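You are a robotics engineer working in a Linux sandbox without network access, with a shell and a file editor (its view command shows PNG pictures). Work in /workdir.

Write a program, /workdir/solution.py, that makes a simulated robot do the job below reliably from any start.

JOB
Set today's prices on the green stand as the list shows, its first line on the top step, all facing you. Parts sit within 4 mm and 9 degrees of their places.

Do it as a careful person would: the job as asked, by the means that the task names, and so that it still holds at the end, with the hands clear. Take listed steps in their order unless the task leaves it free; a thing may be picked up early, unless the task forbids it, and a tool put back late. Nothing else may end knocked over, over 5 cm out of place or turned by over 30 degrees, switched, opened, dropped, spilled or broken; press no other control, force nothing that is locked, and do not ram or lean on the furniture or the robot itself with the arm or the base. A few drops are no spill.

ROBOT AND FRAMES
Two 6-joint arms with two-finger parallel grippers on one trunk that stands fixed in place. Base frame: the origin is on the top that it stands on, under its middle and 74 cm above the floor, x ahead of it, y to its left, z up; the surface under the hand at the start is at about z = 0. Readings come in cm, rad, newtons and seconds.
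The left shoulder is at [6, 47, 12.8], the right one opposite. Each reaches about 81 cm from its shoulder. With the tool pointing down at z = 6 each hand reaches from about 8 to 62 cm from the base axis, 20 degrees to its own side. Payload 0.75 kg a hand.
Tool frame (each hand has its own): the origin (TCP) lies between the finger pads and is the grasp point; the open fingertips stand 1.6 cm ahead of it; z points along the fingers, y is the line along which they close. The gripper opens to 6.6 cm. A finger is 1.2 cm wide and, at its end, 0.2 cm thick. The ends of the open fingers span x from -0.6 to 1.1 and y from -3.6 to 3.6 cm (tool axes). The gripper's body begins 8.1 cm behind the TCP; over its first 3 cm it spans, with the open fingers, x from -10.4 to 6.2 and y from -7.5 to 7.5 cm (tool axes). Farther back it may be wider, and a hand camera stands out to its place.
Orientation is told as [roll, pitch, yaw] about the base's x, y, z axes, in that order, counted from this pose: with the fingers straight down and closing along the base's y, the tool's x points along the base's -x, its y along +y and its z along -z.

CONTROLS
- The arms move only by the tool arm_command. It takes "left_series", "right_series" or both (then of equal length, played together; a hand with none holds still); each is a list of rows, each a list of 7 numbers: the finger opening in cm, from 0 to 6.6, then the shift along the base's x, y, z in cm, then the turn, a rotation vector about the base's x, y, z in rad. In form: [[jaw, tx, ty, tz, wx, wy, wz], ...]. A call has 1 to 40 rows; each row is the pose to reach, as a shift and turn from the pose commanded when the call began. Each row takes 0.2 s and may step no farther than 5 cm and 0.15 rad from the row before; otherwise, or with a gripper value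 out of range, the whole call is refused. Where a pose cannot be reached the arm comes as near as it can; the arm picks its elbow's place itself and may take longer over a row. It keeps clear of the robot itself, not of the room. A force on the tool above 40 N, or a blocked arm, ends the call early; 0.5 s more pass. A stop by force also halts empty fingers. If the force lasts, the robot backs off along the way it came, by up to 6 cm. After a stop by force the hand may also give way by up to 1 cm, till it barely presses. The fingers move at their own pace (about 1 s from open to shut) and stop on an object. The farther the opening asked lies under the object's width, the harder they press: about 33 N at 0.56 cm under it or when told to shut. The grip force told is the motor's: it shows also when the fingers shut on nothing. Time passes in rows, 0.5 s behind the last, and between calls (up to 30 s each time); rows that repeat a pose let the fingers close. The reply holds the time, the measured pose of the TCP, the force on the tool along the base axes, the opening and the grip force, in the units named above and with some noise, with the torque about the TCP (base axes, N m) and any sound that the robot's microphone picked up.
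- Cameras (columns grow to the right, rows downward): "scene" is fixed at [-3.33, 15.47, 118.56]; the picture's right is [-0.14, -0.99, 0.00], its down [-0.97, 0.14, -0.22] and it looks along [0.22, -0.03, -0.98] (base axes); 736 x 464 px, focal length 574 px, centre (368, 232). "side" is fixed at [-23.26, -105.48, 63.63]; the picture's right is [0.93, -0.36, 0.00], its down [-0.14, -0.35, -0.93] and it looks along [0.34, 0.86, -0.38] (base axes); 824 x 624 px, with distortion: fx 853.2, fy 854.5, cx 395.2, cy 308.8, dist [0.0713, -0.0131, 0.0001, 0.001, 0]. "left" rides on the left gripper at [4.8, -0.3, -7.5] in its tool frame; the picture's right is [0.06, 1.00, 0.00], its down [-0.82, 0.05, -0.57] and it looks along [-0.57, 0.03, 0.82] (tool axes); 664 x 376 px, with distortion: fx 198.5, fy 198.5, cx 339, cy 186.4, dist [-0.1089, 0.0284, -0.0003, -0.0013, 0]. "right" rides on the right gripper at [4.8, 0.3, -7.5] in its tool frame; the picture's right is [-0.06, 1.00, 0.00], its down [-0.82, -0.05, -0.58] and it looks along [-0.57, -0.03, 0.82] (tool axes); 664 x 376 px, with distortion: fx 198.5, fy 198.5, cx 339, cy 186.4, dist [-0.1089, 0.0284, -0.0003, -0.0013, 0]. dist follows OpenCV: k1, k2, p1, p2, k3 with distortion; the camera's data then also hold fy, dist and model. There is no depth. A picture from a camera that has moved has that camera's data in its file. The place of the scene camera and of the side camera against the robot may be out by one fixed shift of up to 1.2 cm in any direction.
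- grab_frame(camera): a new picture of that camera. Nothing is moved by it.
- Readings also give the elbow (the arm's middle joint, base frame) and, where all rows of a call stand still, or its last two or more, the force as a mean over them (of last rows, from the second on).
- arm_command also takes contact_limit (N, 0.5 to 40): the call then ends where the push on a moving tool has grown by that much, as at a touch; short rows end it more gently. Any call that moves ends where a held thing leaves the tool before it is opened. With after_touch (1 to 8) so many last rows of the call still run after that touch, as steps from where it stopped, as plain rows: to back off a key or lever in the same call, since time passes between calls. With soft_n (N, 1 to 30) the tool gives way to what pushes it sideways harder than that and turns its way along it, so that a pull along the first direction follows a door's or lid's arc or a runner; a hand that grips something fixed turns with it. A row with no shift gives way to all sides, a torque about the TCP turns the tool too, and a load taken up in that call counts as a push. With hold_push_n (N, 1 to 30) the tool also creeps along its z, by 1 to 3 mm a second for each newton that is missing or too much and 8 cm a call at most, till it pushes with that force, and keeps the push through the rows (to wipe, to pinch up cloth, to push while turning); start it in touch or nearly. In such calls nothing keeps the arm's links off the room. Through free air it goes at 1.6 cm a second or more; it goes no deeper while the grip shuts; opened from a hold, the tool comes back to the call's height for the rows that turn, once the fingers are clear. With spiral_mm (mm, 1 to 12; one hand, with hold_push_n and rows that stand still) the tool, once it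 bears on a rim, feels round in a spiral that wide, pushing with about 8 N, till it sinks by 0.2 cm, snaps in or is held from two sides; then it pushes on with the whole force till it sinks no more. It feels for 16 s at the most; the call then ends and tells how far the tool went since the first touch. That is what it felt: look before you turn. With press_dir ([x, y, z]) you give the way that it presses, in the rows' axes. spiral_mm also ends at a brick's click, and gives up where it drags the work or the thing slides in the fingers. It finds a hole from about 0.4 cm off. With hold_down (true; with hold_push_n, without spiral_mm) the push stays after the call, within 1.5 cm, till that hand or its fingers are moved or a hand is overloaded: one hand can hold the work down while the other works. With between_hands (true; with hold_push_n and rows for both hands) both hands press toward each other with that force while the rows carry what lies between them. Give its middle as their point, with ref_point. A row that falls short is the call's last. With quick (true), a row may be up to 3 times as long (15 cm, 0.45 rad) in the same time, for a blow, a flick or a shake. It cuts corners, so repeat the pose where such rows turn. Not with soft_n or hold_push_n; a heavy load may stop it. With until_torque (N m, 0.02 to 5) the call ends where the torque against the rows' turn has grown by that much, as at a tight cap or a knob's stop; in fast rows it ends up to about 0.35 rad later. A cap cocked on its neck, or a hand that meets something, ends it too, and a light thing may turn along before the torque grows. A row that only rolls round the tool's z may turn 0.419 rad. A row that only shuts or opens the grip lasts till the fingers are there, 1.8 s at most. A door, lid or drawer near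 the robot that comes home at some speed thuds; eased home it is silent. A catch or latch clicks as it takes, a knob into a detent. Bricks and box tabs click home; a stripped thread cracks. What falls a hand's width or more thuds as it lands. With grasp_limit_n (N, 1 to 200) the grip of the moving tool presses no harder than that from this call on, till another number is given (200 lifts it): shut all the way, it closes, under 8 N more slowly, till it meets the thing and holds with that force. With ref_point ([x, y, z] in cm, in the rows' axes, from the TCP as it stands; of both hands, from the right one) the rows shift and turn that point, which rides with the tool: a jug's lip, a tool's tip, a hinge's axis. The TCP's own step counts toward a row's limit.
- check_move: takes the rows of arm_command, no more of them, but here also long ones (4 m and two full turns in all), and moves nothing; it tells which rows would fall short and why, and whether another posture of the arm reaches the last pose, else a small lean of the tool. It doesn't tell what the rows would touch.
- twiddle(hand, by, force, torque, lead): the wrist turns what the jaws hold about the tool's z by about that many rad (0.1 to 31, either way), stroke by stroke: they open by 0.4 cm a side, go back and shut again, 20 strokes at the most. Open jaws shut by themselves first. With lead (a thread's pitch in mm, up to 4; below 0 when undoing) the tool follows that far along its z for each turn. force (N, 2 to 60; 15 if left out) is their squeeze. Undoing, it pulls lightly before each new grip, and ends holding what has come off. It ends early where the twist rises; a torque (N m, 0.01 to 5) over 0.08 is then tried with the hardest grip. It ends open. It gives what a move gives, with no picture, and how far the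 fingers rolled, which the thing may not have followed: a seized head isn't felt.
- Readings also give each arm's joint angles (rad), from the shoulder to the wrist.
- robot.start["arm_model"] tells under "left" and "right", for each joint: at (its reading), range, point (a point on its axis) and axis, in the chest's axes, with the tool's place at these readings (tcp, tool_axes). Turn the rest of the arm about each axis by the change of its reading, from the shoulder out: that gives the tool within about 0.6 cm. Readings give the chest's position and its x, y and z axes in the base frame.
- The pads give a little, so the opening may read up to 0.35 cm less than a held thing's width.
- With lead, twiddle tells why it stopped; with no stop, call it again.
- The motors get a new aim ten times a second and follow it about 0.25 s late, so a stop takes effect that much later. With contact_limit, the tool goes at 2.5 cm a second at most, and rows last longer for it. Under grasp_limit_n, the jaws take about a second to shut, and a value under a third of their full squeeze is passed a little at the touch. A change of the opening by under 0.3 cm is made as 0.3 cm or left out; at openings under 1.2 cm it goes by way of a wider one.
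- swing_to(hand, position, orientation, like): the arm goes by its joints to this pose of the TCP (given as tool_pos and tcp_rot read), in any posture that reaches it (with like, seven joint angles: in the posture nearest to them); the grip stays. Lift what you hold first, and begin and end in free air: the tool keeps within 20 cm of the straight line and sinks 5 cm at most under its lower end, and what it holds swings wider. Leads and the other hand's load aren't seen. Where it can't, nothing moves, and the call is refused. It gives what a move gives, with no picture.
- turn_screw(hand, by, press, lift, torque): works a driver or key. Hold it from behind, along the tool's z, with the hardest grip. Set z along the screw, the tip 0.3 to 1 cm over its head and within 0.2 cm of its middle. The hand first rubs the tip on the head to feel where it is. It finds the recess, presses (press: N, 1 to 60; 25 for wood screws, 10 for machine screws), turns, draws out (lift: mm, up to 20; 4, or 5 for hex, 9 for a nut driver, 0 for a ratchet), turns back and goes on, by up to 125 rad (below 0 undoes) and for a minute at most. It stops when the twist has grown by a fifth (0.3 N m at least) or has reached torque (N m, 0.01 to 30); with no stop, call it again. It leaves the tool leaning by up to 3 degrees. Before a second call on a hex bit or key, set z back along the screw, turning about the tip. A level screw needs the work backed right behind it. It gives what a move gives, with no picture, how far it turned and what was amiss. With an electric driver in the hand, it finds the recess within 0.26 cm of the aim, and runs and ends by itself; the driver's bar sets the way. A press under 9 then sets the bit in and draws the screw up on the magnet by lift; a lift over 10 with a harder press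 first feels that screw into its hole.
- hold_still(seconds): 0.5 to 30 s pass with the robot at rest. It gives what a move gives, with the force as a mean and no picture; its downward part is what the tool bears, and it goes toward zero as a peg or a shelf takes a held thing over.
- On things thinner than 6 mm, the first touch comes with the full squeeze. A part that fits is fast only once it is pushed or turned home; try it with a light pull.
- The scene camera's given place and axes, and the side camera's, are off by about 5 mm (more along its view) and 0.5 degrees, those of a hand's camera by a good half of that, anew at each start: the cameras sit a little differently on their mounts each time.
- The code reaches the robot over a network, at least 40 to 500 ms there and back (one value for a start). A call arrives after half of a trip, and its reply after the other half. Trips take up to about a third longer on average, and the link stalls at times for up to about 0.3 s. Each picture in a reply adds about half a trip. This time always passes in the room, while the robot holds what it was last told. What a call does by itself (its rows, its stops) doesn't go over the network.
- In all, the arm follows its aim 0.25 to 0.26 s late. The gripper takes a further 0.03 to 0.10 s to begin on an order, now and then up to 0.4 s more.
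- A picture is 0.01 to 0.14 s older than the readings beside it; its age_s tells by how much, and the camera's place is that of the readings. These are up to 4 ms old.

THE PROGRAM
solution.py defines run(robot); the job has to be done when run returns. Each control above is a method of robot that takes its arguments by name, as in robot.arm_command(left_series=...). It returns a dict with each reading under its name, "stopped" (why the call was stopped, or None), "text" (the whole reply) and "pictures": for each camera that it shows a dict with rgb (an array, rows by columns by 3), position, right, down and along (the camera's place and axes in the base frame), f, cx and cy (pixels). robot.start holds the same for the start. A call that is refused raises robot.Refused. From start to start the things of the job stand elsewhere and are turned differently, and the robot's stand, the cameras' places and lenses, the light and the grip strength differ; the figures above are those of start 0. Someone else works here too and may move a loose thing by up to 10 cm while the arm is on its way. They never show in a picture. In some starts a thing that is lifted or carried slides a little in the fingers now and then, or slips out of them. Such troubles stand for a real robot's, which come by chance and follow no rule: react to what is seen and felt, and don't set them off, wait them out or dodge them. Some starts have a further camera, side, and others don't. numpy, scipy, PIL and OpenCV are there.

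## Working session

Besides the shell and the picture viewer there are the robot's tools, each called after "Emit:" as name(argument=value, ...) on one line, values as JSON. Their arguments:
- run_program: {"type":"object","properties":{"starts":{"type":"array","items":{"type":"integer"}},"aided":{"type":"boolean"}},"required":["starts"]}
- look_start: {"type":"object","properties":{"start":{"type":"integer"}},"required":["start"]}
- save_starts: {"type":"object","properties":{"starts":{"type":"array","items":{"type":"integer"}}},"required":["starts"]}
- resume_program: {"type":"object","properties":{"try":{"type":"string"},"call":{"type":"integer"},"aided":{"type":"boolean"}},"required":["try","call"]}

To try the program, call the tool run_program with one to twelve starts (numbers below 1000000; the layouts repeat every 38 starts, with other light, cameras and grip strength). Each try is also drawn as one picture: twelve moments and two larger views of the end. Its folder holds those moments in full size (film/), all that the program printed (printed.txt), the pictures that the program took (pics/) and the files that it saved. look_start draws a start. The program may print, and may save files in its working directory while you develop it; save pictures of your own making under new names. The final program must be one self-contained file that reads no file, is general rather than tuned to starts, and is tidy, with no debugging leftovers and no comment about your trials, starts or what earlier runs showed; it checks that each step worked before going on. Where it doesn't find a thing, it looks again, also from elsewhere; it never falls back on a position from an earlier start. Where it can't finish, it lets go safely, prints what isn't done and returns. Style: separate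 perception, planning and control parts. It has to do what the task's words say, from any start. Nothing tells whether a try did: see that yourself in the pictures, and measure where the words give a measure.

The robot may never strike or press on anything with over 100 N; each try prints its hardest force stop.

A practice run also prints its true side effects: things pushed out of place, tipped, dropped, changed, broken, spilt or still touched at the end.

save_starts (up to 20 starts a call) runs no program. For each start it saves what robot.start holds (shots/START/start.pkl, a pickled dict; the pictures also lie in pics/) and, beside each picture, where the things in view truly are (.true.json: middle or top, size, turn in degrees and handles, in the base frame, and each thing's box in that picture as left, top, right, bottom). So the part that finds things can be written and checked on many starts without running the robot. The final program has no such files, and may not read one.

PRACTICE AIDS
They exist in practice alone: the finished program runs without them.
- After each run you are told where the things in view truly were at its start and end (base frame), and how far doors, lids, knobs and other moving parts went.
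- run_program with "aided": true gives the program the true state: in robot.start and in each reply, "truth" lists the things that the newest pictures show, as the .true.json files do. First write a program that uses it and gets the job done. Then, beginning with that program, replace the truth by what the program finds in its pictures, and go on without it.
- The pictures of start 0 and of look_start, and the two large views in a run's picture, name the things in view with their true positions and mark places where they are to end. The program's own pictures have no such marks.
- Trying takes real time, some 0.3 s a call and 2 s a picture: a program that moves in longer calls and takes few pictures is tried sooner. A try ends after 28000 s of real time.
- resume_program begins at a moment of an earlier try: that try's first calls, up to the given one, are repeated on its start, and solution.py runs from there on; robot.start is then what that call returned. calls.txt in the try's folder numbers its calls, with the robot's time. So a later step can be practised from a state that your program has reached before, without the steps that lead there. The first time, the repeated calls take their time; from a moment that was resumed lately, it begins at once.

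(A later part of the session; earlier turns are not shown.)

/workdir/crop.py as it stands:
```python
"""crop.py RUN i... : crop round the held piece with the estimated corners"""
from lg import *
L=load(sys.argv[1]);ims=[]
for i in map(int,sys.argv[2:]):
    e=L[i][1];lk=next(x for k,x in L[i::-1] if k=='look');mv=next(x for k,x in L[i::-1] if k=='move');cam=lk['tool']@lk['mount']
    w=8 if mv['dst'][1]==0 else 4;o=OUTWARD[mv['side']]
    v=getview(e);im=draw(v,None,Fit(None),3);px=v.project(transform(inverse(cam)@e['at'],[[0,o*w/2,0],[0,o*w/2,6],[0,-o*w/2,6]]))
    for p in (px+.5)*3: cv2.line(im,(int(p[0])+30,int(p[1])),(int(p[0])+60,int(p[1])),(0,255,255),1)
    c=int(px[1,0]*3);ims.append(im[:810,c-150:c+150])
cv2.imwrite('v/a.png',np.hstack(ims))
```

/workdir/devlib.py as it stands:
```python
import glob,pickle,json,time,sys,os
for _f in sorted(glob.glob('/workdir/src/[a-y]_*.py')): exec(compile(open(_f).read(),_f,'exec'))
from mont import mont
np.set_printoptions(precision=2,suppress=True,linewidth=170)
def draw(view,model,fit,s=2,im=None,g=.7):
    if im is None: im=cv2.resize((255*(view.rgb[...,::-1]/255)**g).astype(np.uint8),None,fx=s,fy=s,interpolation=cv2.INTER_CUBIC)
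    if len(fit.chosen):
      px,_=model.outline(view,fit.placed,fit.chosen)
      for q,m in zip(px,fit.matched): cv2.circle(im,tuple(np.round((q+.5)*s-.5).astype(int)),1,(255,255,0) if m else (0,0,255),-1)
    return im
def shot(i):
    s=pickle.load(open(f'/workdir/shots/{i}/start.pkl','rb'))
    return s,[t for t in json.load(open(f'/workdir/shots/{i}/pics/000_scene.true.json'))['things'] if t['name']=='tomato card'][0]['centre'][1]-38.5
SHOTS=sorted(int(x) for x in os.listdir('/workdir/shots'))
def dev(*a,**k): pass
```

Emit:
run_program(starts=[18,61,101,102,103,104,105,106,107,108,109,110], aided=true)

```text
start 18: the program ran to its end; ended at 676 s after 505 calls; force stops 0; side effects: none; picture: runs/015_start18/film.png
truly, at the start (base frame, cm): tomato card middle [26.2, 38.5, 5.7], turned -90.0 degrees; number one tile middle [21.0, 31.5, 4.5], turned -90.0 degrees; number two tile middle [15.8, -16.5, 3.3], turned -90.0 degrees; number five tile middle [21.0, 26.5, 4.5], turned -90.0 degrees; aubergine card middle [26.2, -28.5, 5.7], turned -90.0 degrees; number one tile middle [21.0, -16.5, 4.5], turned -90.0 degrees; number four tile middle [15.8, 31.5, 3.3], turned -90.0 degrees; number zero tile middle [15.8, 26.5, 3.3], turned -90.0 degrees; carrot card middle [21.0, 38.5, 4.5], turned -90.0 degrees; number zero tile middle [15.8, -21.5, 3.3], turned -90.0 degrees; number seven tile middle [31.4, -21.5, 6.9], turned -90.0 degrees; number five tile middle [26.2, -16.5, 5.7], turned -90.0 degrees; lime card middle [21.0, -28.5, 4.5], turned -90.0 degrees; number zero tile middle [26.2, -21.5, 5.7], turned -90.0 degrees; number eight tile middle [26.2, 31.5, 5.7], turned -90.0 degrees; number zero tile middle [31.4, -16.5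, 6.9], turned -90.0 degrees
truly, at the end (base frame, cm): tomato card middle [31.8, 13.6, 10.0], turned -90.0 degrees; number one tile middle [31.8, 5.6, 10.0], turned -90.0 degrees; number two tile middle [31.8, 0.0, 10.0], turned -90.0 degrees; number five tile middle [21.4, -5.3, 5.6], turned -90.0 degrees; aubergine card middle [26.6, 13.6, 7.8], turned -90.0 degrees; number one tile middle [26.6, 5.5, 7.8], turned -90.0 degrees; number four tile middle [26.6, 0.0, 7.8], turned -90.0 degrees; number zero tile middle [21.4, 5.5, 5.6], turned -90.0 degrees; carrot card middle [21.4, 13.6, 5.6], turned -90.0 degrees; number zero tile middle [16.2, -5.4, 3.4], turned -90.0 degrees; number seven tile middle [21.4, -0.1, 5.6], turned -89.0 degrees; number five tile middle [31.8, -5.4, 10.0], turned -90.0 degrees; lime card middle [16.2, 13.6, 3.4], turned -90.0 degrees; number zero tile middle [16.2, 5.4, 3.4], turned -90.0 degrees; number eight tile middle [16.2, -0.2, 3.4], turned -90.0 degrees; number zero tile middle [26.7, -5.3, 7.8], turned -90.0 degrees
The prices are set.
cpu 31

start 61: the program ran to its end; ended at 683 s after 513 calls; force stops 0; side effects: none; picture: runs/015_start61/film.png
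truly, at the start (base frame, cm): tomato card middle [26.2, 43.5, 5.7], turned -90.0 degrees; number one tile middle [21.0, 36.5, 4.5], turned -90.0 degrees; number two tile middle [15.8, -11.5, 3.3], turned -90.0 degrees; number five tile middle [21.0, 31.5, 4.5], turned -90.0 degrees; aubergine card middle [26.2, -23.5, 5.7], turned -90.0 degrees; number one tile middle [21.0, -11.5, 4.5], turned -90.0 degrees; number four tile middle [15.8, 36.5, 3.3], turned -90.0 degrees; number zero tile middle [15.8, 31.5, 3.3], turned -90.0 degrees; carrot card middle [21.0, 43.5, 4.5], turned -90.0 degrees; number zero tile middle [15.8, -16.5, 3.3], turned -90.0 degrees; number seven tile middle [31.4, -16.5, 6.9], turned -90.0 degrees; number five tile middle [26.2, -11.5, 5.7], turned -90.0 degrees; lime card middle [21.0, -23.5, 4.5], turned -90.0 degrees; number zero tile middle [26.2, -16.5, 5.7], turned -90.0 degrees; number eight tile middle [26.2, 36.5, 5.7], turned -90.0 degrees; number zero tile middle [31.4, -11.5, 6.9], turned -90.0 degrees
truly, at the end (base frame, cm): tomato card middle [31.8, 18.6, 10.0], turned -90.0 degrees; number one tile middle [31.9, 10.5, 10.0], turned -90.0 degrees; number two tile middle [31.8, 4.9, 10.0], turned -90.0 degrees; number five tile middle [31.8, -0.2, 10.0], turned -90.0 degrees; aubergine card middle [26.6, 18.5, 7.8], turned -90.0 degrees; number one tile middle [26.6, 10.5, 7.8], turned -90.0 degrees; number four tile middle [26.8, 4.9, 7.8], turned -90.0 degrees; number zero tile middle [21.5, 10.5, 5.6], turned -90.0 degrees; carrot card middle [21.4, 18.6, 5.6], turned -90.0 degrees; number zero tile middle [16.2, -0.4, 3.4], turned -90.0 degrees; number seven tile middle [21.3, 4.8, 5.6], turned -90.0 degrees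; number five tile middle [21.4, -0.3, 5.6], turned -90.0 degrees; lime card middle [16.2, 18.6, 3.4], turned -90.0 degrees; number zero tile middle [16.2, 10.6, 3.4], turned -90.0 degrees; number eight tile middle [16.3, 4.9, 3.4], turned -90.0 degrees; number zero tile middle [26.6, -0.3, 7.8], turned -90.0 degrees
The prices are set.
cpu 32

start 101: the program ran to its end; ended at 778 s after 559 calls; force stops 0; side effects: none; picture: runs/015_start101/film.png
truly, at the start (base frame, cm): tomato card middle [26.2, 38.5, 5.7], turned -90.0 degrees; number one tile middle [21.0, 31.5, 4.5], turned -90.0 degrees; number two tile middle [15.8, -16.5, 3.3], turned -90.0 degrees; number five tile middle [21.0, 26.5, 4.5], turned -90.0 degrees; aubergine card middle [26.2, -28.5, 5.7], turned -90.0 degrees; number one tile middle [21.0, -16.5, 4.5], turned -90.0 degrees; number four tile middle [15.8, 31.5, 3.3], turned -90.0 degrees; number zero tile middle [15.8, 26.5, 3.3], turned -90.0 degrees; carrot card middle [21.0, 38.5, 4.5], turned -90.0 degrees; number zero tile middle [15.8, -21.5, 3.3], turned -90.0 degrees; number seven tile middle [31.4, -21.5, 6.9], turned -90.0 degrees; number five tile middle [26.2, -16.5, 5.7], turned -90.0 degrees; lime card middle [21.0, -28.5, 4.5], turned -90.0 degrees; number zero tile middle [26.2, -21.5, 5.7], turned -90.0 degrees; number eight tile middle [26.2, 31.5, 5.7], turned -90.0 degrees; number zero tile middle [31.4, -16.5, 6.9], turned -90.0 degrees
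truly, at the end (base frame, cm): tomato card middle [31.8, 13.6, 10.0], turned -90.0 degrees; number one tile middle [31.8, 5.6, 10.0], turned -90.0 degrees; number two tile middle [31.9, -0.1, 10.0], turned -90.0 degrees; number five tile middle [21.2, -5.3, 5.6], turned -90.0 degrees; aubergine card middle [26.6, 13.5, 7.8], turned -90.0 degrees; number one tile middle [26.6, 5.6, 7.8], turned -90.0 degrees; number four tile middle [26.7, 0.0, 7.8], turned -90.0 degrees; number zero tile middle [21.4, 5.5, 5.6], turned -90.0 degrees; carrot card middle [21.4, 13.5, 5.6], turned -90.0 degrees; number zero tile middle [16.2, -5.3, 3.4], turned -90.0 degrees; number seven tile middle [21.4, -0.2, 5.6], turned -90.0 degrees; number five tile middle [31.8, -5.3, 10.0], turned -90.0 degrees; lime card middle [16.2, 13.4, 3.4], turned -90.0 degrees; number zero tile middle [16.2, 5.4, 3.4], turned -90.0 degrees; number eight tile middle [16.1, 0.0, 3.4], turned -90.0 degrees; number zero tile middle [26.5, -5.2, 7.8], turned -90.0 degrees
The prices are set.
cpu 34

start 102: the program ran to its end; ended at 718 s after 536 calls; force stops 0; side effects: none; picture: runs/015_start102/film.png
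truly, at the start (base frame, cm): tomato card middle [26.2, 33.5, 5.7], turned -90.0 degrees; number one tile middle [21.0, 26.5, 4.5], turned -90.0 degrees; number two tile middle [15.8, -21.5, 3.3], turned -90.0 degrees; number five tile middle [21.0, 21.5, 4.5], turned -90.0 degrees; aubergine card middle [26.2, -33.5, 5.7], turned -90.0 degrees; number one tile middle [21.0, -21.5, 4.5], turned -90.0 degrees; number four tile middle [15.8, 26.5, 3.3], turned -90.0 degrees; number zero tile middle [15.8, 21.5, 3.3], turned -90.0 degrees; carrot card middle [21.0, 33.5, 4.5], turned -90.0 degrees; number zero tile middle [15.8, -26.5, 3.3], turned -90.0 degrees; number seven tile middle [31.4, -26.5, 6.9], turned -90.0 degrees; number five tile middle [26.2, -21.5, 5.7], turned -90.0 degrees; lime card middle [21.0, -33.5, 4.5], turned -90.0 degrees; number zero tile middle [26.2, -26.5, 5.7], turned -90.0 degrees; number eight tile middle [26.2, 26.5, 5.7], turned -90.0 degrees; number zero tile middle [31.4, -21.5, 6.9], turned -90.0 degrees
truly, at the end (base frame, cm): tomato card middle [31.8, 8.5, 10.0], turned -90.0 degrees; number one tile middle [31.8, 0.5, 10.0], turned -90.0 degrees; number two tile middle [31.8, -5.1, 10.0], turned -90.0 degrees; number five tile middle [21.4, -10.2, 5.6], turned -90.0 degrees; aubergine card middle [26.6, 8.6, 7.8], turned -90.0 degrees; number one tile middle [26.6, 0.5, 7.8], turned -90.0 degrees; number four tile middle [26.8, -5.1, 7.8], turned -90.0 degrees; number zero tile middle [21.4, 0.5, 5.6], turned -90.0 degrees; carrot card middle [21.4, 8.6, 5.6], turned -90.0 degrees; number zero tile middle [16.1, -10.4, 3.4], turned -90.0 degrees; number seven tile middle [21.4, -5.1, 5.6], turned -90.0 degrees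; number five tile middle [31.7, -10.4, 10.0], turned -90.0 degrees; lime card middle [16.2, 8.4, 3.4], turned -90.0 degrees; number zero tile middle [16.2, 0.5, 3.4], turned -90.0 degrees; number eight tile middle [16.2, -5.0, 3.4], turned -90.0 degrees; number zero tile middle [26.6, -10.3, 7.8], turned -90.0 degrees
The prices are set.
cpu 32

start 103: the program ran to its end; ended at 754 s after 492 calls; force stops 0; side effects: none; picture: runs/015_start103/film.png
truly, at the start (base frame, cm): tomato card middle [26.2, 38.5, 5.7], turned -90.0 degrees; number one tile middle [21.0, 31.5, 4.5], turned -90.0 degrees; number two tile middle [15.8, -16.5, 3.3], turned -90.0 degrees; number five tile middle [21.0, 26.5, 4.5], turned -90.0 degrees; aubergine card middle [26.2, -28.5, 5.7], turned -90.0 degrees; number one tile middle [21.0, -16.5, 4.5], turned -90.0 degrees; number four tile middle [15.8, 31.5, 3.3], turned -90.0 degrees; number zero tile middle [15.8, 26.5, 3.3], turned -90.0 degrees; carrot card middle [21.0, 38.5, 4.5], turned -90.0 degrees; number zero tile middle [15.8, -21.5, 3.3], turned -90.0 degrees; number seven tile middle [31.4, -21.5, 6.9], turned -90.0 degrees; number five tile middle [26.2, -16.5, 5.7], turned -90.0 degrees; lime card middle [21.0, -28.5, 4.5], turned -90.0 degrees; number zero tile middle [26.2, -21.5, 5.7], turned -90.0 degrees; number eight tile middle [26.2, 31.5, 5.7], turned -90.0 degrees; number zero tile middle [31.4, -16.5, 6.9], turned -90.0 degrees
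truly, at the end (base frame, cm): tomato card middle [31.8, 13.6, 10.0], turned -90.0 degrees; number one tile middle [31.8, 5.5, 10.0], turned -90.0 degrees; number two tile middle [31.8, -0.2, 10.0], turned -90.0 degrees; number five tile middle [21.3, -5.2, 5.6], turned -90.0 degrees; aubergine card middle [26.6, 13.5, 7.8], turned -90.0 degrees; number one tile middle [26.5, 5.4, 7.8], turned -90.0 degrees; number four tile middle [26.6, -0.1, 7.8], turned -90.0 degrees; number zero tile middle [21.3, 5.6, 5.6], turned -90.0 degrees; carrot card middle [21.4, 13.6, 5.6], turned -90.0 degrees; number zero tile middle [16.2, -5.3, 3.4], turned -90.0 degrees; number seven tile middle [21.4, 0.0, 5.6], turned -90.0 degrees; number five tile middle [31.8, -5.3, 10.0], turned -90.0 degrees; lime card middle [16.2, 13.5, 3.4], turned -90.0 degrees; number zero tile middle [16.1, 5.4, 3.4], turned -90.0 degrees; number eight tile middle [16.2, -0.1, 3.4], turned -90.0 degrees; number zero tile middle [26.7, -5.4, 7.8], turned -90.0 degrees
The prices are set.
cpu 33

start 104: the program ran to its end; ended at 718 s after 569 calls; force stops 0; side effects: none; picture: runs/015_start104/film.png
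truly, at the start (base frame, cm): tomato card middle [26.2, 38.5, 5.7], turned -90.0 degrees; number one tile middle [21.0, 31.5, 4.5], turned -90.0 degrees; number two tile middle [15.8, -16.5, 3.3], turned -90.0 degrees; number five tile middle [21.0, 26.5, 4.5], turned -90.0 degrees; aubergine card middle [26.2, -28.5, 5.7], turned -90.0 degrees; number one tile middle [21.0, -16.5, 4.5], turned -90.0 degrees; number four tile middle [15.8, 31.5, 3.3], turned -90.0 degrees; number zero tile middle [15.8, 26.5, 3.3], turned -90.0 degrees; carrot card middle [21.0, 38.5, 4.5], turned -90.0 degrees; number zero tile middle [15.8, -21.5, 3.3], turned -90.0 degrees; number seven tile middle [31.4, -21.5, 6.9], turned -90.0 degrees; number five tile middle [26.2, -16.5, 5.7], turned -90.0 degrees; lime card middle [21.0, -28.5, 4.5], turned -90.0 degrees; number zero tile middle [26.2, -21.5, 5.7], turned -90.0 degrees; number eight tile middle [26.2, 31.5, 5.7], turned -90.0 degrees; number zero tile middle [31.4, -16.5, 6.9], turned -90.0 degrees
truly, at the end (base frame, cm): tomato card middle [31.9, 13.5, 10.0], turned -90.0 degrees; number one tile middle [31.8, 5.6, 10.0], turned -90.0 degrees; number two tile middle [32.0, -0.2, 10.0], turned -90.0 degrees; number five tile middle [21.4, -5.2, 5.6], turned -90.0 degrees; aubergine card middle [26.6, 13.5, 7.8], turned -90.0 degrees; number one tile middle [26.6, 5.4, 7.8], turned -90.0 degrees; number four tile middle [26.6, -0.1, 7.8], turned -90.0 degrees; number zero tile middle [21.4, 5.5, 5.6], turned -90.0 degrees; carrot card middle [21.4, 13.5, 5.6], turned -90.0 degrees; number zero tile middle [16.2, -5.4, 3.4], turned -90.0 degrees; number seven tile middle [21.4, -0.1, 5.6], turned -90.0 degrees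; number five tile middle [31.9, -5.4, 10.0], turned -90.0 degrees; lime card middle [16.2, 13.4, 3.4], turned -90.0 degrees; number zero tile middle [16.2, 5.5, 3.4], turned -90.0 degrees; number eight tile middle [16.2, -0.1, 3.4], turned -90.0 degrees; number zero tile middle [26.7, -5.3, 7.8], turned -90.0 degrees
The prices are set.
cpu 34

start 105: the program ran to its end; ended at 844 s after 540 calls; force stops 0; side effects: none; picture: runs/015_start105/film.png
truly, at the start (base frame, cm): tomato card middle [26.2, 43.5, 5.7], turned -90.0 degrees; number one tile middle [21.0, 36.5, 4.5], turned -90.0 degrees; number two tile middle [15.8, -11.5, 3.3], turned -90.0 degrees; number five tile middle [21.0, 31.5, 4.5], turned -90.0 degrees; aubergine card middle [26.2, -23.5, 5.7], turned -90.0 degrees; number one tile middle [21.0, -11.5, 4.5], turned -90.0 degrees; number four tile middle [15.8, 36.5, 3.3], turned -90.0 degrees; number zero tile middle [15.8, 31.5, 3.3], turned -90.0 degrees; carrot card middle [21.0, 43.5, 4.5], turned -90.0 degrees; number zero tile middle [15.8, -16.5, 3.3], turned -90.0 degrees; number seven tile middle [31.4, -16.5, 6.9], turned -90.0 degrees; number five tile middle [26.2, -11.5, 5.7], turned -90.0 degrees; lime card middle [21.0, -23.5, 4.5], turned -90.0 degrees; number zero tile middle [26.2, -16.5, 5.7], turned -90.0 degrees; number eight tile middle [26.2, 36.5, 5.7], turned -90.0 degrees; number zero tile middle [31.4, -11.5, 6.9], turned -90.0 degrees
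truly, at the end (base frame, cm): tomato card middle [31.8, 18.6, 10.0], turned -90.0 degrees; number one tile middle [31.8, 10.4, 10.0], turned -90.0 degrees; number two tile middle [31.9, 4.9, 10.0], turned -90.0 degrees; number five tile middle [21.3, -0.2, 5.6], turned -90.0 degrees; aubergine card middle [26.6, 18.4, 7.8], turned -90.0 degrees; number one tile middle [26.6, 10.5, 7.8], turned -90.0 degrees; number four tile middle [26.6, 5.0, 7.8], turned -90.0 degrees; number zero tile middle [21.4, 10.6, 5.6], turned -90.0 degrees; carrot card middle [21.5, 18.5, 5.6], turned -90.0 degrees; number zero tile middle [16.2, -0.4, 3.4], turned -90.0 degrees; number seven tile middle [21.4, 4.9, 5.6], turned -90.0 degrees; number five tile middle [31.8, -0.3, 10.0], turned -90.0 degrees; lime card middle [16.2, 18.6, 3.4], turned -90.0 degrees; number zero tile middle [16.2, 10.5, 3.4], turned -90.0 degrees; number eight tile middle [16.1, 4.9, 3.4], turned -90.0 degrees; number zero tile middle [26.6, -0.3, 7.8], turned -90.0 degrees
The prices are set.
cpu 36

start 106: the program ran to its end; ended at 924 s after 545 calls; force stops 0; side effects: none; picture: runs/015_start106/film.png
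truly, at the start (base frame, cm): tomato card middle [26.2, 38.5, 5.7], turned -90.0 degrees; number one tile middle [21.0, 31.5, 4.5], turned -90.0 degrees; number two tile middle [15.8, -16.5, 3.3], turned -90.0 degrees; number five tile middle [21.0, 26.5, 4.5], turned -90.0 degrees; aubergine card middle [26.2, -28.5, 5.7], turned -90.0 degrees; number one tile middle [21.0, -16.5, 4.5], turned -90.0 degrees; number four tile middle [15.8, 31.5, 3.3], turned -90.0 degrees; number zero tile middle [15.8, 26.5, 3.3], turned -90.0 degrees; carrot card middle [21.0, 38.5, 4.5], turned -90.0 degrees; number zero tile middle [15.8, -21.5, 3.3], turned -90.0 degrees; number seven tile middle [31.4, -21.5, 6.9], turned -90.0 degrees; number five tile middle [26.2, -16.5, 5.7], turned -90.0 degrees; lime card middle [21.0, -28.5, 4.5], turned -90.0 degrees; number zero tile middle [26.2, -21.5, 5.7], turned -90.0 degrees; number eight tile middle [26.2, 31.5, 5.7], turned -90.0 degrees; number zero tile middle [31.4, -16.5, 6.9], turned -90.0 degrees
truly, at the end (base frame, cm): tomato card middle [31.8, 13.5, 10.0], turned -90.0 degrees; number one tile middle [31.8, 5.5, 10.0], turned -90.0 degrees; number two tile middle [31.8, -0.2, 10.0], turned -90.0 degrees; number five tile middle [21.4, -5.2, 5.6], turned -90.0 degrees; aubergine card middle [26.6, 13.5, 7.8], turned -90.0 degrees; number one tile middle [26.6, 5.4, 7.8], turned -90.0 degrees; number four tile middle [26.6, 0.0, 7.8], turned -90.0 degrees; number zero tile middle [21.3, 5.5, 5.6], turned -90.0 degrees; carrot card middle [21.3, 13.6, 5.6], turned -90.0 degrees; number zero tile middle [16.2, -5.3, 3.4], turned -90.0 degrees; number seven tile middle [21.5, -0.2, 5.6], turned -90.0 degrees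; number five tile middle [31.7, -5.4, 10.0], turned -90.0 degrees; lime card middle [16.2, 13.4, 3.4], turned -90.0 degrees; number zero tile middle [16.2, 5.4, 3.4], turned -90.0 degrees; number eight tile middle [16.2, -0.1, 3.4], turned -90.0 degrees; number zero tile middle [26.6, -5.3, 7.8], turned -90.0 degrees
The prices are set.
cpu 35

start 107: the program ran to its end; ended at 684 s after 522 calls; force stops 0; side effects: none; picture: runs/015_start107/film.png
truly, at the start (base frame, cm): tomato card middle [26.2, 28.5, 5.7], turned -90.0 degrees; number one tile middle [21.0, 21.5, 4.5], turned -90.0 degrees; number two tile middle [15.8, -26.5, 3.3], turned -90.0 degrees; number five tile middle [21.0, 16.5, 4.5], turned -90.0 degrees; aubergine card middle [26.2, -38.5, 5.7], turned -90.0 degrees; number one tile middle [21.0, -26.5, 4.5], turned -90.0 degrees; number four tile middle [15.8, 21.5, 3.3], turned -90.0 degrees; number zero tile middle [15.8, 16.5, 3.3], turned -90.0 degrees; carrot card middle [21.0, 28.5, 4.5], turned -90.0 degrees; number zero tile middle [15.8, -31.5, 3.3], turned -90.0 degrees; number seven tile middle [31.4, -31.5, 6.9], turned -90.0 degrees; number five tile middle [26.2, -26.5, 5.7], turned -90.0 degrees; lime card middle [21.0, -38.5, 4.5], turned -90.0 degrees; number zero tile middle [26.2, -31.5, 5.7], turned -90.0 degrees; number eight tile middle [26.2, 21.5, 5.7], turned -90.0 degrees; number zero tile middle [31.4, -26.5, 6.9], turned -90.0 degrees
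truly, at the end (base frame, cm): tomato card middle [31.8, 3.6, 10.0], turned -90.0 degrees; number one tile middle [26.6, -4.4, 7.8], turned -90.0 degrees; number two tile middle [31.8, -10.1, 10.0], turned -90.0 degrees; number five tile middle [21.3, -15.3, 5.6], turned -90.0 degrees; aubergine card middle [26.6, 3.5, 7.8], turned -90.0 degrees; number one tile middle [31.8, -4.6, 10.0], turned -90.0 degrees; number four tile middle [26.6, -10.2, 7.8], turned -90.0 degrees; number zero tile middle [16.2, -4.5, 3.4], turned -90.0 degrees; carrot card middle [21.4, 3.5, 5.6], turned -90.0 degrees; number zero tile middle [26.6, -15.3, 7.8], turned -90.0 degrees; number seven tile middle [21.4, -10.1, 5.6], turned -90.0 degrees; number five tile middle [31.8, -15.3, 10.0], turned -90.0 degrees; lime card middle [16.2, 3.4, 3.4], turned -90.0 degrees; number zero tile middle [16.1, -15.3, 3.4], turned -90.0 degrees; number eight tile middle [16.2, -10.1, 3.4], turned -90.0 degrees; number zero tile middle [21.4, -4.6, 5.6], turned -90.0 degrees
The prices are set.
cpu 31

start 108: the program ran to its end; ended at 718 s after 491 calls; force stops 0; side effects: none; picture: runs/015_start108/film.png
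truly, at the start (base frame, cm): tomato card middle [26.2, 38.5, 5.7], turned -90.0 degrees; number one tile middle [21.0, 31.5, 4.5], turned -90.0 degrees; number two tile middle [15.8, -16.5, 3.3], turned -90.0 degrees; number five tile middle [21.0, 26.5, 4.5], turned -90.0 degrees; aubergine card middle [26.2, -28.5, 5.7], turned -90.0 degrees; number one tile middle [21.0, -16.5, 4.5], turned -90.0 degrees; number four tile middle [15.8, 31.5, 3.3], turned -90.0 degrees; number zero tile middle [15.8, 26.5, 3.3], turned -90.0 degrees; carrot card middle [21.0, 38.5, 4.5], turned -90.0 degrees; number zero tile middle [15.8, -21.5, 3.3], turned -90.0 degrees; number seven tile middle [31.4, -21.5, 6.9], turned -90.0 degrees; number five tile middle [26.2, -16.5, 5.7], turned -90.0 degrees; lime card middle [21.0, -28.5, 4.5], turned -90.0 degrees; number zero tile middle [26.2, -21.5, 5.7], turned -90.0 degrees; number eight tile middle [26.2, 31.5, 5.7], turned -90.0 degrees; number zero tile middle [31.4, -16.5, 6.9], turned -90.0 degrees
truly, at the end (base frame, cm): tomato card middle [31.8, 13.6, 10.0], turned -90.0 degrees; number one tile middle [31.8, 5.4, 10.0], turned -90.0 degrees; number two tile middle [31.8, -0.1, 10.0], turned -90.0 degrees; number five tile middle [21.4, -5.3, 5.6], turned -90.0 degrees; aubergine card middle [26.5, 13.6, 7.8], turned -90.0 degrees; number one tile middle [26.5, 5.5, 7.8], turned -90.0 degrees; number four tile middle [26.6, 0.0, 7.8], turned -90.0 degrees; number zero tile middle [21.4, 5.6, 5.6], turned -90.0 degrees; carrot card middle [21.4, 13.5, 5.6], turned -90.0 degrees; number zero tile middle [16.2, -5.2, 3.4], turned -90.0 degrees; number seven tile middle [21.4, -0.2, 5.6], turned -90.0 degrees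; number five tile middle [31.7, -5.4, 10.0], turned -90.0 degrees; lime card middle [16.2, 13.6, 3.4], turned -90.0 degrees; number zero tile middle [16.2, 5.4, 3.4], turned -90.0 degrees; number eight tile middle [16.2, -0.1, 3.4], turned -90.0 degrees; number zero tile middle [26.6, -5.3, 7.8], turned -90.0 degrees
The prices are set.
cpu 31

start 109: the program ran to its end; ended at 650 s after 503 calls; force stops 0; side effects: none; picture: runs/015_start109/film.png
truly, at the start (base frame, cm): tomato card middle [26.2, 38.5, 5.7], turned -90.0 degrees; number one tile middle [21.0, 31.5, 4.5], turned -90.0 degrees; number two tile middle [15.8, -16.5, 3.3], turned -90.0 degrees; number five tile middle [21.0, 26.5, 4.5], turned -90.0 degrees; aubergine card middle [26.2, -28.5, 5.7], turned -90.0 degrees; number one tile middle [21.0, -16.5, 4.5], turned -90.0 degrees; number four tile middle [15.8, 31.5, 3.3], turned -90.0 degrees; number zero tile middle [15.8, 26.5, 3.3], turned -90.0 degrees; carrot card middle [21.0, 38.5, 4.5], turned -90.0 degrees; number zero tile middle [15.8, -21.5, 3.3], turned -90.0 degrees; number seven tile middle [31.4, -21.5, 6.9], turned -90.0 degrees; number five tile middle [26.2, -16.5, 5.7], turned -90.0 degrees; lime card middle [21.0, -28.5, 4.5], turned -90.0 degrees; number zero tile middle [26.2, -21.5, 5.7], turned -90.0 degrees; number eight tile middle [26.2, 31.5, 5.7], turned -90.0 degrees; number zero tile middle [31.4, -16.5, 6.9], turned -90.0 degrees
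truly, at the end (base frame, cm): tomato card middle [31.9, 13.5, 10.0], turned -90.0 degrees; number one tile middle [31.7, 5.5, 10.0], turned -90.0 degrees; number two tile middle [31.8, -0.1, 10.0], turned -90.0 degrees; number five tile middle [21.3, -5.2, 5.6], turned -90.0 degrees; aubergine card middle [26.6, 13.4, 7.8], turned -90.0 degrees; number one tile middle [26.6, 5.5, 7.8], turned -90.0 degrees; number four tile middle [26.5, -0.2, 7.8], turned -90.0 degrees; number zero tile middle [21.3, 5.6, 5.6], turned -90.0 degrees; carrot card middle [21.3, 13.6, 5.6], turned -90.0 degrees; number zero tile middle [16.2, -5.2, 3.4], turned -90.0 degrees; number seven tile middle [21.4, 0.0, 5.6], turned -90.0 degrees; number five tile middle [31.8, -5.3, 10.0], turned -90.0 degrees; lime card middle [16.2, 13.5, 3.4], turned -90.0 degrees; number zero tile middle [16.1, 5.5, 3.4], turned -90.0 degrees; number eight tile middle [16.2, 0.0, 3.4], turned -90.0 degrees; number zero tile middle [26.6, -5.2, 7.8], turned -90.0 degrees
The prices are set.
cpu 31

start 110: the program ran to its end; ended at 821 s after 535 calls; force stops 0; side effects: none; picture: runs/015_start110/film.png
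truly, at the start (base frame, cm): tomato card middle [26.2, 38.5, 5.7], turned -90.0 degrees; number one tile middle [21.0, 31.5, 4.5], turned -90.0 degrees; number two tile middle [15.8, -16.5, 3.3], turned -90.0 degrees; number five tile middle [21.0, 26.5, 4.5], turned -90.0 degrees; aubergine card middle [26.2, -28.5, 5.7], turned -90.0 degrees; number one tile middle [21.0, -16.5, 4.5], turned -90.0 degrees; number four tile middle [15.8, 31.5, 3.3], turned -90.0 degrees; number zero tile middle [15.8, 26.5, 3.3], turned -90.0 degrees; carrot card middle [21.0, 38.5, 4.5], turned -90.0 degrees; number zero tile middle [15.8, -21.5, 3.3], turned -90.0 degrees; number seven tile middle [31.4, -21.5, 6.9], turned -90.0 degrees; number five tile middle [26.2, -16.5, 5.7], turned -90.0 degrees; lime card middle [21.0, -28.5, 4.5], turned -90.0 degrees; number zero tile middle [26.2, -21.5, 5.7], turned -90.0 degrees; number eight tile middle [26.2, 31.5, 5.7], turned -90.0 degrees; number zero tile middle [31.4, -16.5, 6.9], turned -90.0 degrees
truly, at the end (base frame, cm): tomato card middle [31.8, 13.4, 10.0], turned -90.0 degrees; number one tile middle [31.9, 5.5, 10.0], turned -90.0 degrees; number two tile middle [31.8, -0.1, 10.0], turned -90.0 degrees; number five tile middle [21.4, -5.3, 5.6], turned -90.0 degrees; aubergine card middle [26.6, 13.5, 7.8], turned -90.0 degrees; number one tile middle [26.6, 5.5, 7.8], turned -90.0 degrees; number four tile middle [26.8, 0.0, 7.8], turned -90.0 degrees; number zero tile middle [21.5, 5.6, 5.6], turned -90.0 degrees; carrot card middle [21.4, 13.5, 5.6], turned -90.0 degrees; number zero tile middle [16.1, -5.2, 3.4], turned -90.0 degrees; number seven tile middle [21.5, -0.1, 5.6], turned -90.0 degrees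; number five tile middle [31.8, -5.4, 10.0], turned -90.0 degrees; lime card middle [16.2, 13.6, 3.4], turned -90.0 degrees; number zero tile middle [16.2, 5.5, 3.4], turned -90.0 degrees; number eight tile middle [16.2, -0.1, 3.4], turned -90.0 degrees; number zero tile middle [26.5, -5.4, 7.8], turned -90.0 degrees
A step failed: the piece is not seen to sit in slot 1 of step 3 of the green stand.
The prices are set.
cpu 36
```

```bash
cd /workdir && python rep.py 015 && cat slipout.py && python slipout.py 012_start18 | tail -20; python slipout.py 012_start61 | tail -20
```

```text
== 015_start101 t 777.9 calib [1.0, 0.82, 0.97] racks 4 lists 1 share min 0.60
16 moves, looks 15.0 803:r20/22
== 015_start102 t 717.3 calib [0.85, 0.81, 1.0, 0.82, 0.81, 1.0] racks 4 lists 1 share min 0.59
16 moves, looks 14.0 52:r00/23
== 015_start103 t 753.4 calib [0.82, 0.79, 1.0, 0.99] racks 4 lists 3 share min 0.61
16 moves, looks 12.7 
== 015_start104 t 717.4 calib [0.97, 0.82, 0.81, 1.0] racks 4 lists 1 share min 0.46
16 moves, looks 15.2 141:r01/17(0.0 -0.5 -2) 822:r20/17(0.0 -0.2 -3) 1064:l22/26
== 015_start105 t 843.8 calib [0.82, 0.81, 1.0, 0.94, 0.9, 1.0] racks 4 lists 3 share min 0.49
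16 moves, looks 14.1 916:r21/12(0.1 -0.5 -1) 1082:l22/20in1.0
== 015_start106 t 923.5 calib [0.84, 0.81, 1.0, 0.97] racks 4 lists 1 share min 0.52
16 moves, looks 14.5 605:l11/13(-0.1 -0.4 1) 777:r20/27 1221:r32/20(0.2 -0.0 -0) 1434:l31/13(-0.1 -0.5 -0)
== 015_start107 t 683.9 calib [0.87, 0.85, 1.0, 0.84, 0.79, 1.0] racks 4 lists 1 share min 0.63
16 moves, looks 13.8 860:l21/27
== 015_start108 t 717.7 calib [0.99, 0.85, 0.91, 1.0] racks 4 lists 1 share min 0.59
16 moves, looks 12.8 
== 015_start109 t 649.8 calib [0.82, 0.87, 1.0, 0.85, 0.91, 1.0] racks 4 lists 1 share min 0.59
16 moves, looks 13.1 923:l22/13(-0.2 0.1 0)
== 015_start110 t 820.0 calib [0.96, 0.99, 1.0] racks 4 lists 1 share min 0.66
878 trouble text=the piece is not seen to sit in slot 1 of step 3 of the green stand
16 moves, looks 14.1 785:r20/18UNSEATED
== 015_start18 t 676.3 calib [0.96, 0.79, 1.0, 0.85, 0.91, 1.0] racks 4 lists 1 share min 0.53
16 moves, looks 13.1 
== 015_start61 t 682.9 calib [0.99, 0.97] racks 4 lists 1 share min 0.57
16 moves, looks 13.6 41:r00/16(0.0 -0.1 -3) 683:l10/14(-0.1 -0.2 3) 1048:l22/14in1.4
from lg import *
for r in sys.argv[1:]:
    L=load(r);i=[i for i,(k,e) in enumerate(L) if k=='trouble'][0];n=0
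    for j,(k,e) in enumerate(L[:i+25]):
        if k=='move': n+=1;mv=e
        if j<i-9: continue
        if k=='arm_command':
            rp=e['reply'];s=mv['side'];print(j,'move#',n,rp['time_s'],rp[s+'_tool_pos'],rp[s+'_gripper_width'],rp[s+'_finger_force'],rp[s+'_wrist_force'],len(list(e['args'].values())[0]))
            if rp['stopped']: print(np.round(list(e['args'].values())[0],2)[:,:4].tolist());print(rp['text'][:300]); print([l for l in rp['text'].split('\n') if 'sound' in l])
        elif k in('rack','trouble','move'): print(j,k,line(k,e))
        elif k=='grab_frame': print(j,k,e['args'])
left_gripper_width: 0.0
left_finger_force: 25.1
left_joint angles: [0.742, -0.503, 0.0, 2.138, 0.094, 1.457, -0.859]
left_elbow: [-0.81, 5
[]
1334 trouble text=the left arm was stopped: stopped in row 7 (left hand): the held thing left the tool; the commanded pose is now the measured one
1335 grab_frame {'camera': 'left'}
1336 grab_frame {'camera': 'scene'}
1337 grab_frame {'camera': 'side'}
1338 move# 14 605.0 [20.75, 30.94, 20.22] 2.39 0.0 [0.0, 0.6, 0.9] 3
1339 move# 14 607.0 [20.56, 31.14, 23.51] 2.39 0.2 [1.1, 0.4, -1.8] 7
1341 move# 14 609.8 [26.39, 51.8, 27.29] 2.39 0.0 [-2.2, -1.8, -2.8] 11
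1342 grab_frame {'camera': 'scene'}
1343 grab_frame {'camera': 'side'}
1344 move side=right src=(2, 0) dst=(3, 3) lean=6.0
1345 move# 15 613.9 [25.96, -16.24, 13.42] 2.37 0.1 [-1.4, -2.4, 0.4] 16
1346 grab_frame {'camera': 'right'}
1351 move# 15 616.2 [25.89, -16.03, 11.28] 2.37 0.2 [0.2, -0.1, 1.8] 7
1353 grab_frame {'camera': 'right'}
1357 move# 15 618.8 [25.89, -15.8, 7.77] 2.37 0.1 [1.1, 0.9, 1.9] 9
left_gripper_width: 2.38
left_finger_force: 0.1
left_joint angles: [-0.213, -0.583, 0.0, 1.962, -0.045, 1.73, -1.855]
left_elbow: [-5.31, 44.5
[]
958 trouble text=the right arm was stopped: stopped in row 6 (right hand): the held thing left the tool; the commanded pose is now the measured one
959 grab_frame {'camera': 'right'}
960 grab_frame {'camera': 'scene'}
961 grab_frame {'camera': 'side'}
962 move# 10 433.0 [21.21, -10.91, 18.61] 2.42 0.0 [-0.3, 1.3, 0.4] 3
963 move# 10 435.2 [21.07, -11.17, 22.92] 2.42 0.1 [0.8, -0.3, -2.7] 8
965 move# 10 439.3 [23.54, -52.28, 26.83] 2.42 0.0 [-2.4, 1.2, -3.3] 17
966 grab_frame {'camera': 'scene'}
967 grab_frame {'camera': 'side'}
968 move side=right src=(3, 0) dst=(2, 3) lean=6.0
969 move# 11 443.9 [30.84, -11.53, 14.21] 2.42 0.1 [-2.2, -2.9, -1.4] 18
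970 grab_frame {'camera': 'right'}
975 move# 11 446.1 [31.28, -11.39, 12.76] 2.42 0.1 [0.5, 0.9, 1.9] 6
977 grab_frame {'camera': 'right'}
981 move# 11 448.7 [31.25, -11.4, 9.45] 2.42 0.1 [0.5, 1.4, 2.1] 9
```

```bash
cd /workdir && python lg.py 015_start110 860 905 | cut -c1-230; python crop.py 2>&1 | tail -1; cat show.py
```

```text
860 look r green s n151 0.88 jump[ 0.03 -0.01 -0.01 |  0.0  -0.0  -0.0] sp8
IndexError: list index out of range
"""show.py cols w h RUN:i ... -> raw pictures"""
from lg import *
C={};ims=[]
for a in sys.argv[4:]:
    r,i=a.split(':');L=C.setdefault(r,None) or load(r);C[r]=L
    ims.append(draw(getview(L[int(i)][1]),None,Fit(None),1,g=.8))
cv2.imwrite('v/a.png',mont(ims,*map(int,sys.argv[1:4])))Traceback (most recent call last):
  File "/workdir/lg.py", line 39, in <module>
    t=line(k,e)
  File "/workdir/lg.py", line 21, in line
    if k=='held': return f"n{e['fit']['count']} {e['fit']['share']:.2f} jump{f6(e['jump'])} c{e.get('corners')}{' SLID' if e.get('slid') else ''}{'' if e.get('foot') else ' nofoot'}"
                             ~^^^^^^^
KeyError: 'fit'
```

```bash
cd /workdir && python - <<'EOF'
s=open('lg.py').read()
import re
a=s.index("    if k=='held'"); b=s.index('\n',a)
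s=s[:a]+"""    if k=='held': return f"c{e['corners']} foot{int(e['foot'])} step{np.round(e['step']*[1,1,57.3],2)}" """+s[b:]
open('lg.py','w').write(s)
EOF
cat lg.py; python lg.py 015_start110 860 905 | cut -c1-200
```

```text
"""usage: lg.py RUN [from to kinds]  -> prints log;  lg.py RUN pic i j k -> v/a.png overlays for log entries"""
from devlib import *
def load(run):
    d=glob.glob(f'/workdir/runs/*{run}')[0];L=pickle.load(open(d+'/log.pkl','rb'))
    files=[f for f in sorted(glob.glob(d+'/pics/*.png'),key=lambda f:int(os.path.basename(f).split('_')[0])) if not os.path.basename(f).startswith('000')]
    n=0;cur=None
    for k,e in L:
        if k=='grab_frame':
            cur=dict(e['reply']['pictures'][e['args']['camera']]);cur['file']=files[n] if n<len(files) else None;n+=1
        e['pic']=cur
    return L
def getview(e):
    p=dict(e['pic']);p['rgb']=cv2.imread(p['file'])[...,::-1];return View(p)
def getmodel(e,sp=.4):
    m=e['model'];return Model(list(zip(m['low'],m['high'],m['top'],m['side'],m['trust'])),sp)
def getfit(e): f=e['fit'];return Fit(f['placed'],f['chosen'],f['matched'],f['covariance'])
def f6(v): return '[%5.2f %5.2f %5.2f |%5.1f %5.1f %5.1f]'%(*v[:3],*np.degrees(v[3:]))
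def mi(v): return ' '.join('%d'%round(x*1000) for x in v)
def line(k,e):
    if k=='look': return f"{e['side'][0]} {e['name'][:7]} n{e['fit']['count']} {e['fit']['share']:.2f} jump{f6(e['jump'])} sp{e['span']}"
    if k=='held': return f"c{e['corners']} foot{int(e['foot'])} step{np.round(e['step']*[1,1,57.3],2)}" 
    if k=='steer': return f6(e['error'])
    if k=='nudge': return f"w {mi(e['wanted'])} | m {mi(e['moved'])} | s {mi(e['slack'])} | p {mi(e['play'])}"
    if k=='arm_command': return e['reply']['stopped'] or ([l for l in e['reply']['text'].split('\n') if 'sound' in l or 'heard' in l] or None)
    if k in('grab_frame','start'): return None
    return ' '.join(f'{a}={np.round(b,2) if isinstance(b,(float,np.ndarray)) else b}' for a,b in e.items() if a!='pic' and np.ndim(b)<2 and not isinstance(b,dict))
if __name__=='__main__':
    L=load(sys.argv[1]);a=sys.argv[2:]
    if a and a[0] in('pic','zoom','raw'):
        ims=[]
        for i in map(int,a[1:]):
            k,e=L[i];v=getview(e);s=2 if a[0]=='pic' else 4
            im=draw(v,getmodel(e,.2 if k=='held' else .4),getfit(e),s) if 'fit' in e and a[0]!='raw' else draw(v,None,Fit(None),s)
            ims.append(im[:480,340:1000] if s==2 else im[0:1080,1140:1560])
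        cv2.imwrite('/workdir/v/a.png',mont(ims,min(3,len(ims)),660,480) if s==2 else mont(ims,len(ims),280,720))
    else:
        for i,(k,e) in list(enumerate(L))[int(a[0]) if a else 0:int(a[1]) if len(a)>1 else None]:
            if len(a)>2 and k not in a[2:]: continue
            t=line(k,e)
            if t: print(i,k,t)
860 look r green s n151 0.88 jump[ 0.03 -0.01 -0.01 |  0.0  -0.0  -0.0] sp8
861 held c2 foot0 step[0.04 0.08 0.1 ]
862 steer [-0.03 -0.15 -0.32 |  0.3  -0.5  -0.1]
863 force force=[-0.8 -3.2  2.2] over=-1.28 aim=-1.6
865 nudge w 0 7 0 -2 3 1 | m 0 5 -1 1 6 1 | s 0 0 0 0 5 6 | p 2 34 14 1 5 3
867 look r green s n140 0.89 jump[-0.00 -0.00  0.02 | -0.1   0.0  -0.1] sp8
868 held c2 foot0 step[0.04 0.08 0.02]
869 steer [ 0.04 -0.04 -0.02 |  0.8  -0.8   0.0]
870 force force=[-1.9 -4.6  2.1] over=-1.58 aim=-1.8
873 nudge w 0 0 -124 -21 144 33 | m 0 7 -121 -14 141 30 | s 0 0 -3 3 3 0 | p 2 34 14 1 5 3
875 look r green s n180 0.86 jump[-0.05  0.05  0.05 |  0.0   0.0   0.2] sp8
876 stands lean=0.0 corners=1 step=[-0.07 -0.    0.  ]
877 seated ok=False
878 trouble text=the piece is not seen to sit in slot 1 of step 3 of the green stand
881 nudge w 0 0 -118 -14 120 28 | m -1 17 -150 -21 140 30 | s 0 0 0 0 0 0 | p 2 34 14 1 5 3
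884 look r green s n263 0.81 jump[-0.42  0.11 -0.17 |  0.1  -0.0   0.8] sp24
887 look r green s n315 0.78 jump[-0.08  0.06 -0.06 | -0.0  -0.0  -0.2] sp8
890 look r green s n310 0.79 jump[ 0.54 -0.09  0.25 |  0.3  -0.6  -1.5] sp24
893 look r green s n208 0.69 jump[ 0.19  0.19  0.65 |  1.0  -0.8   1.0] sp24
894 found score=0.76 known=0 centre=[26.86 13.44  8.  ] turn=[ 1.67 -1.33 -0.9 ] spot=[26.54 11.76 13.1 ] near=green stand views=4
895 move side=right src=(1, 0) dst=(2, 1) lean=18.0
898 look r right r n202 0.91 jump[ 0.07 -0.28  0.20 |  0.3   0.5   0.3] sp24
900 grasp inward=0.0
901 steer [-0.40  0.20 -6.73 | -1.8   1.0  -0.4]
903 nudge w 17 105 125 5 -190 4 | m 14 131 127 7 -184 0 | s 3 60 0 0 0 6 | p 2 34 14 1 5 3
```

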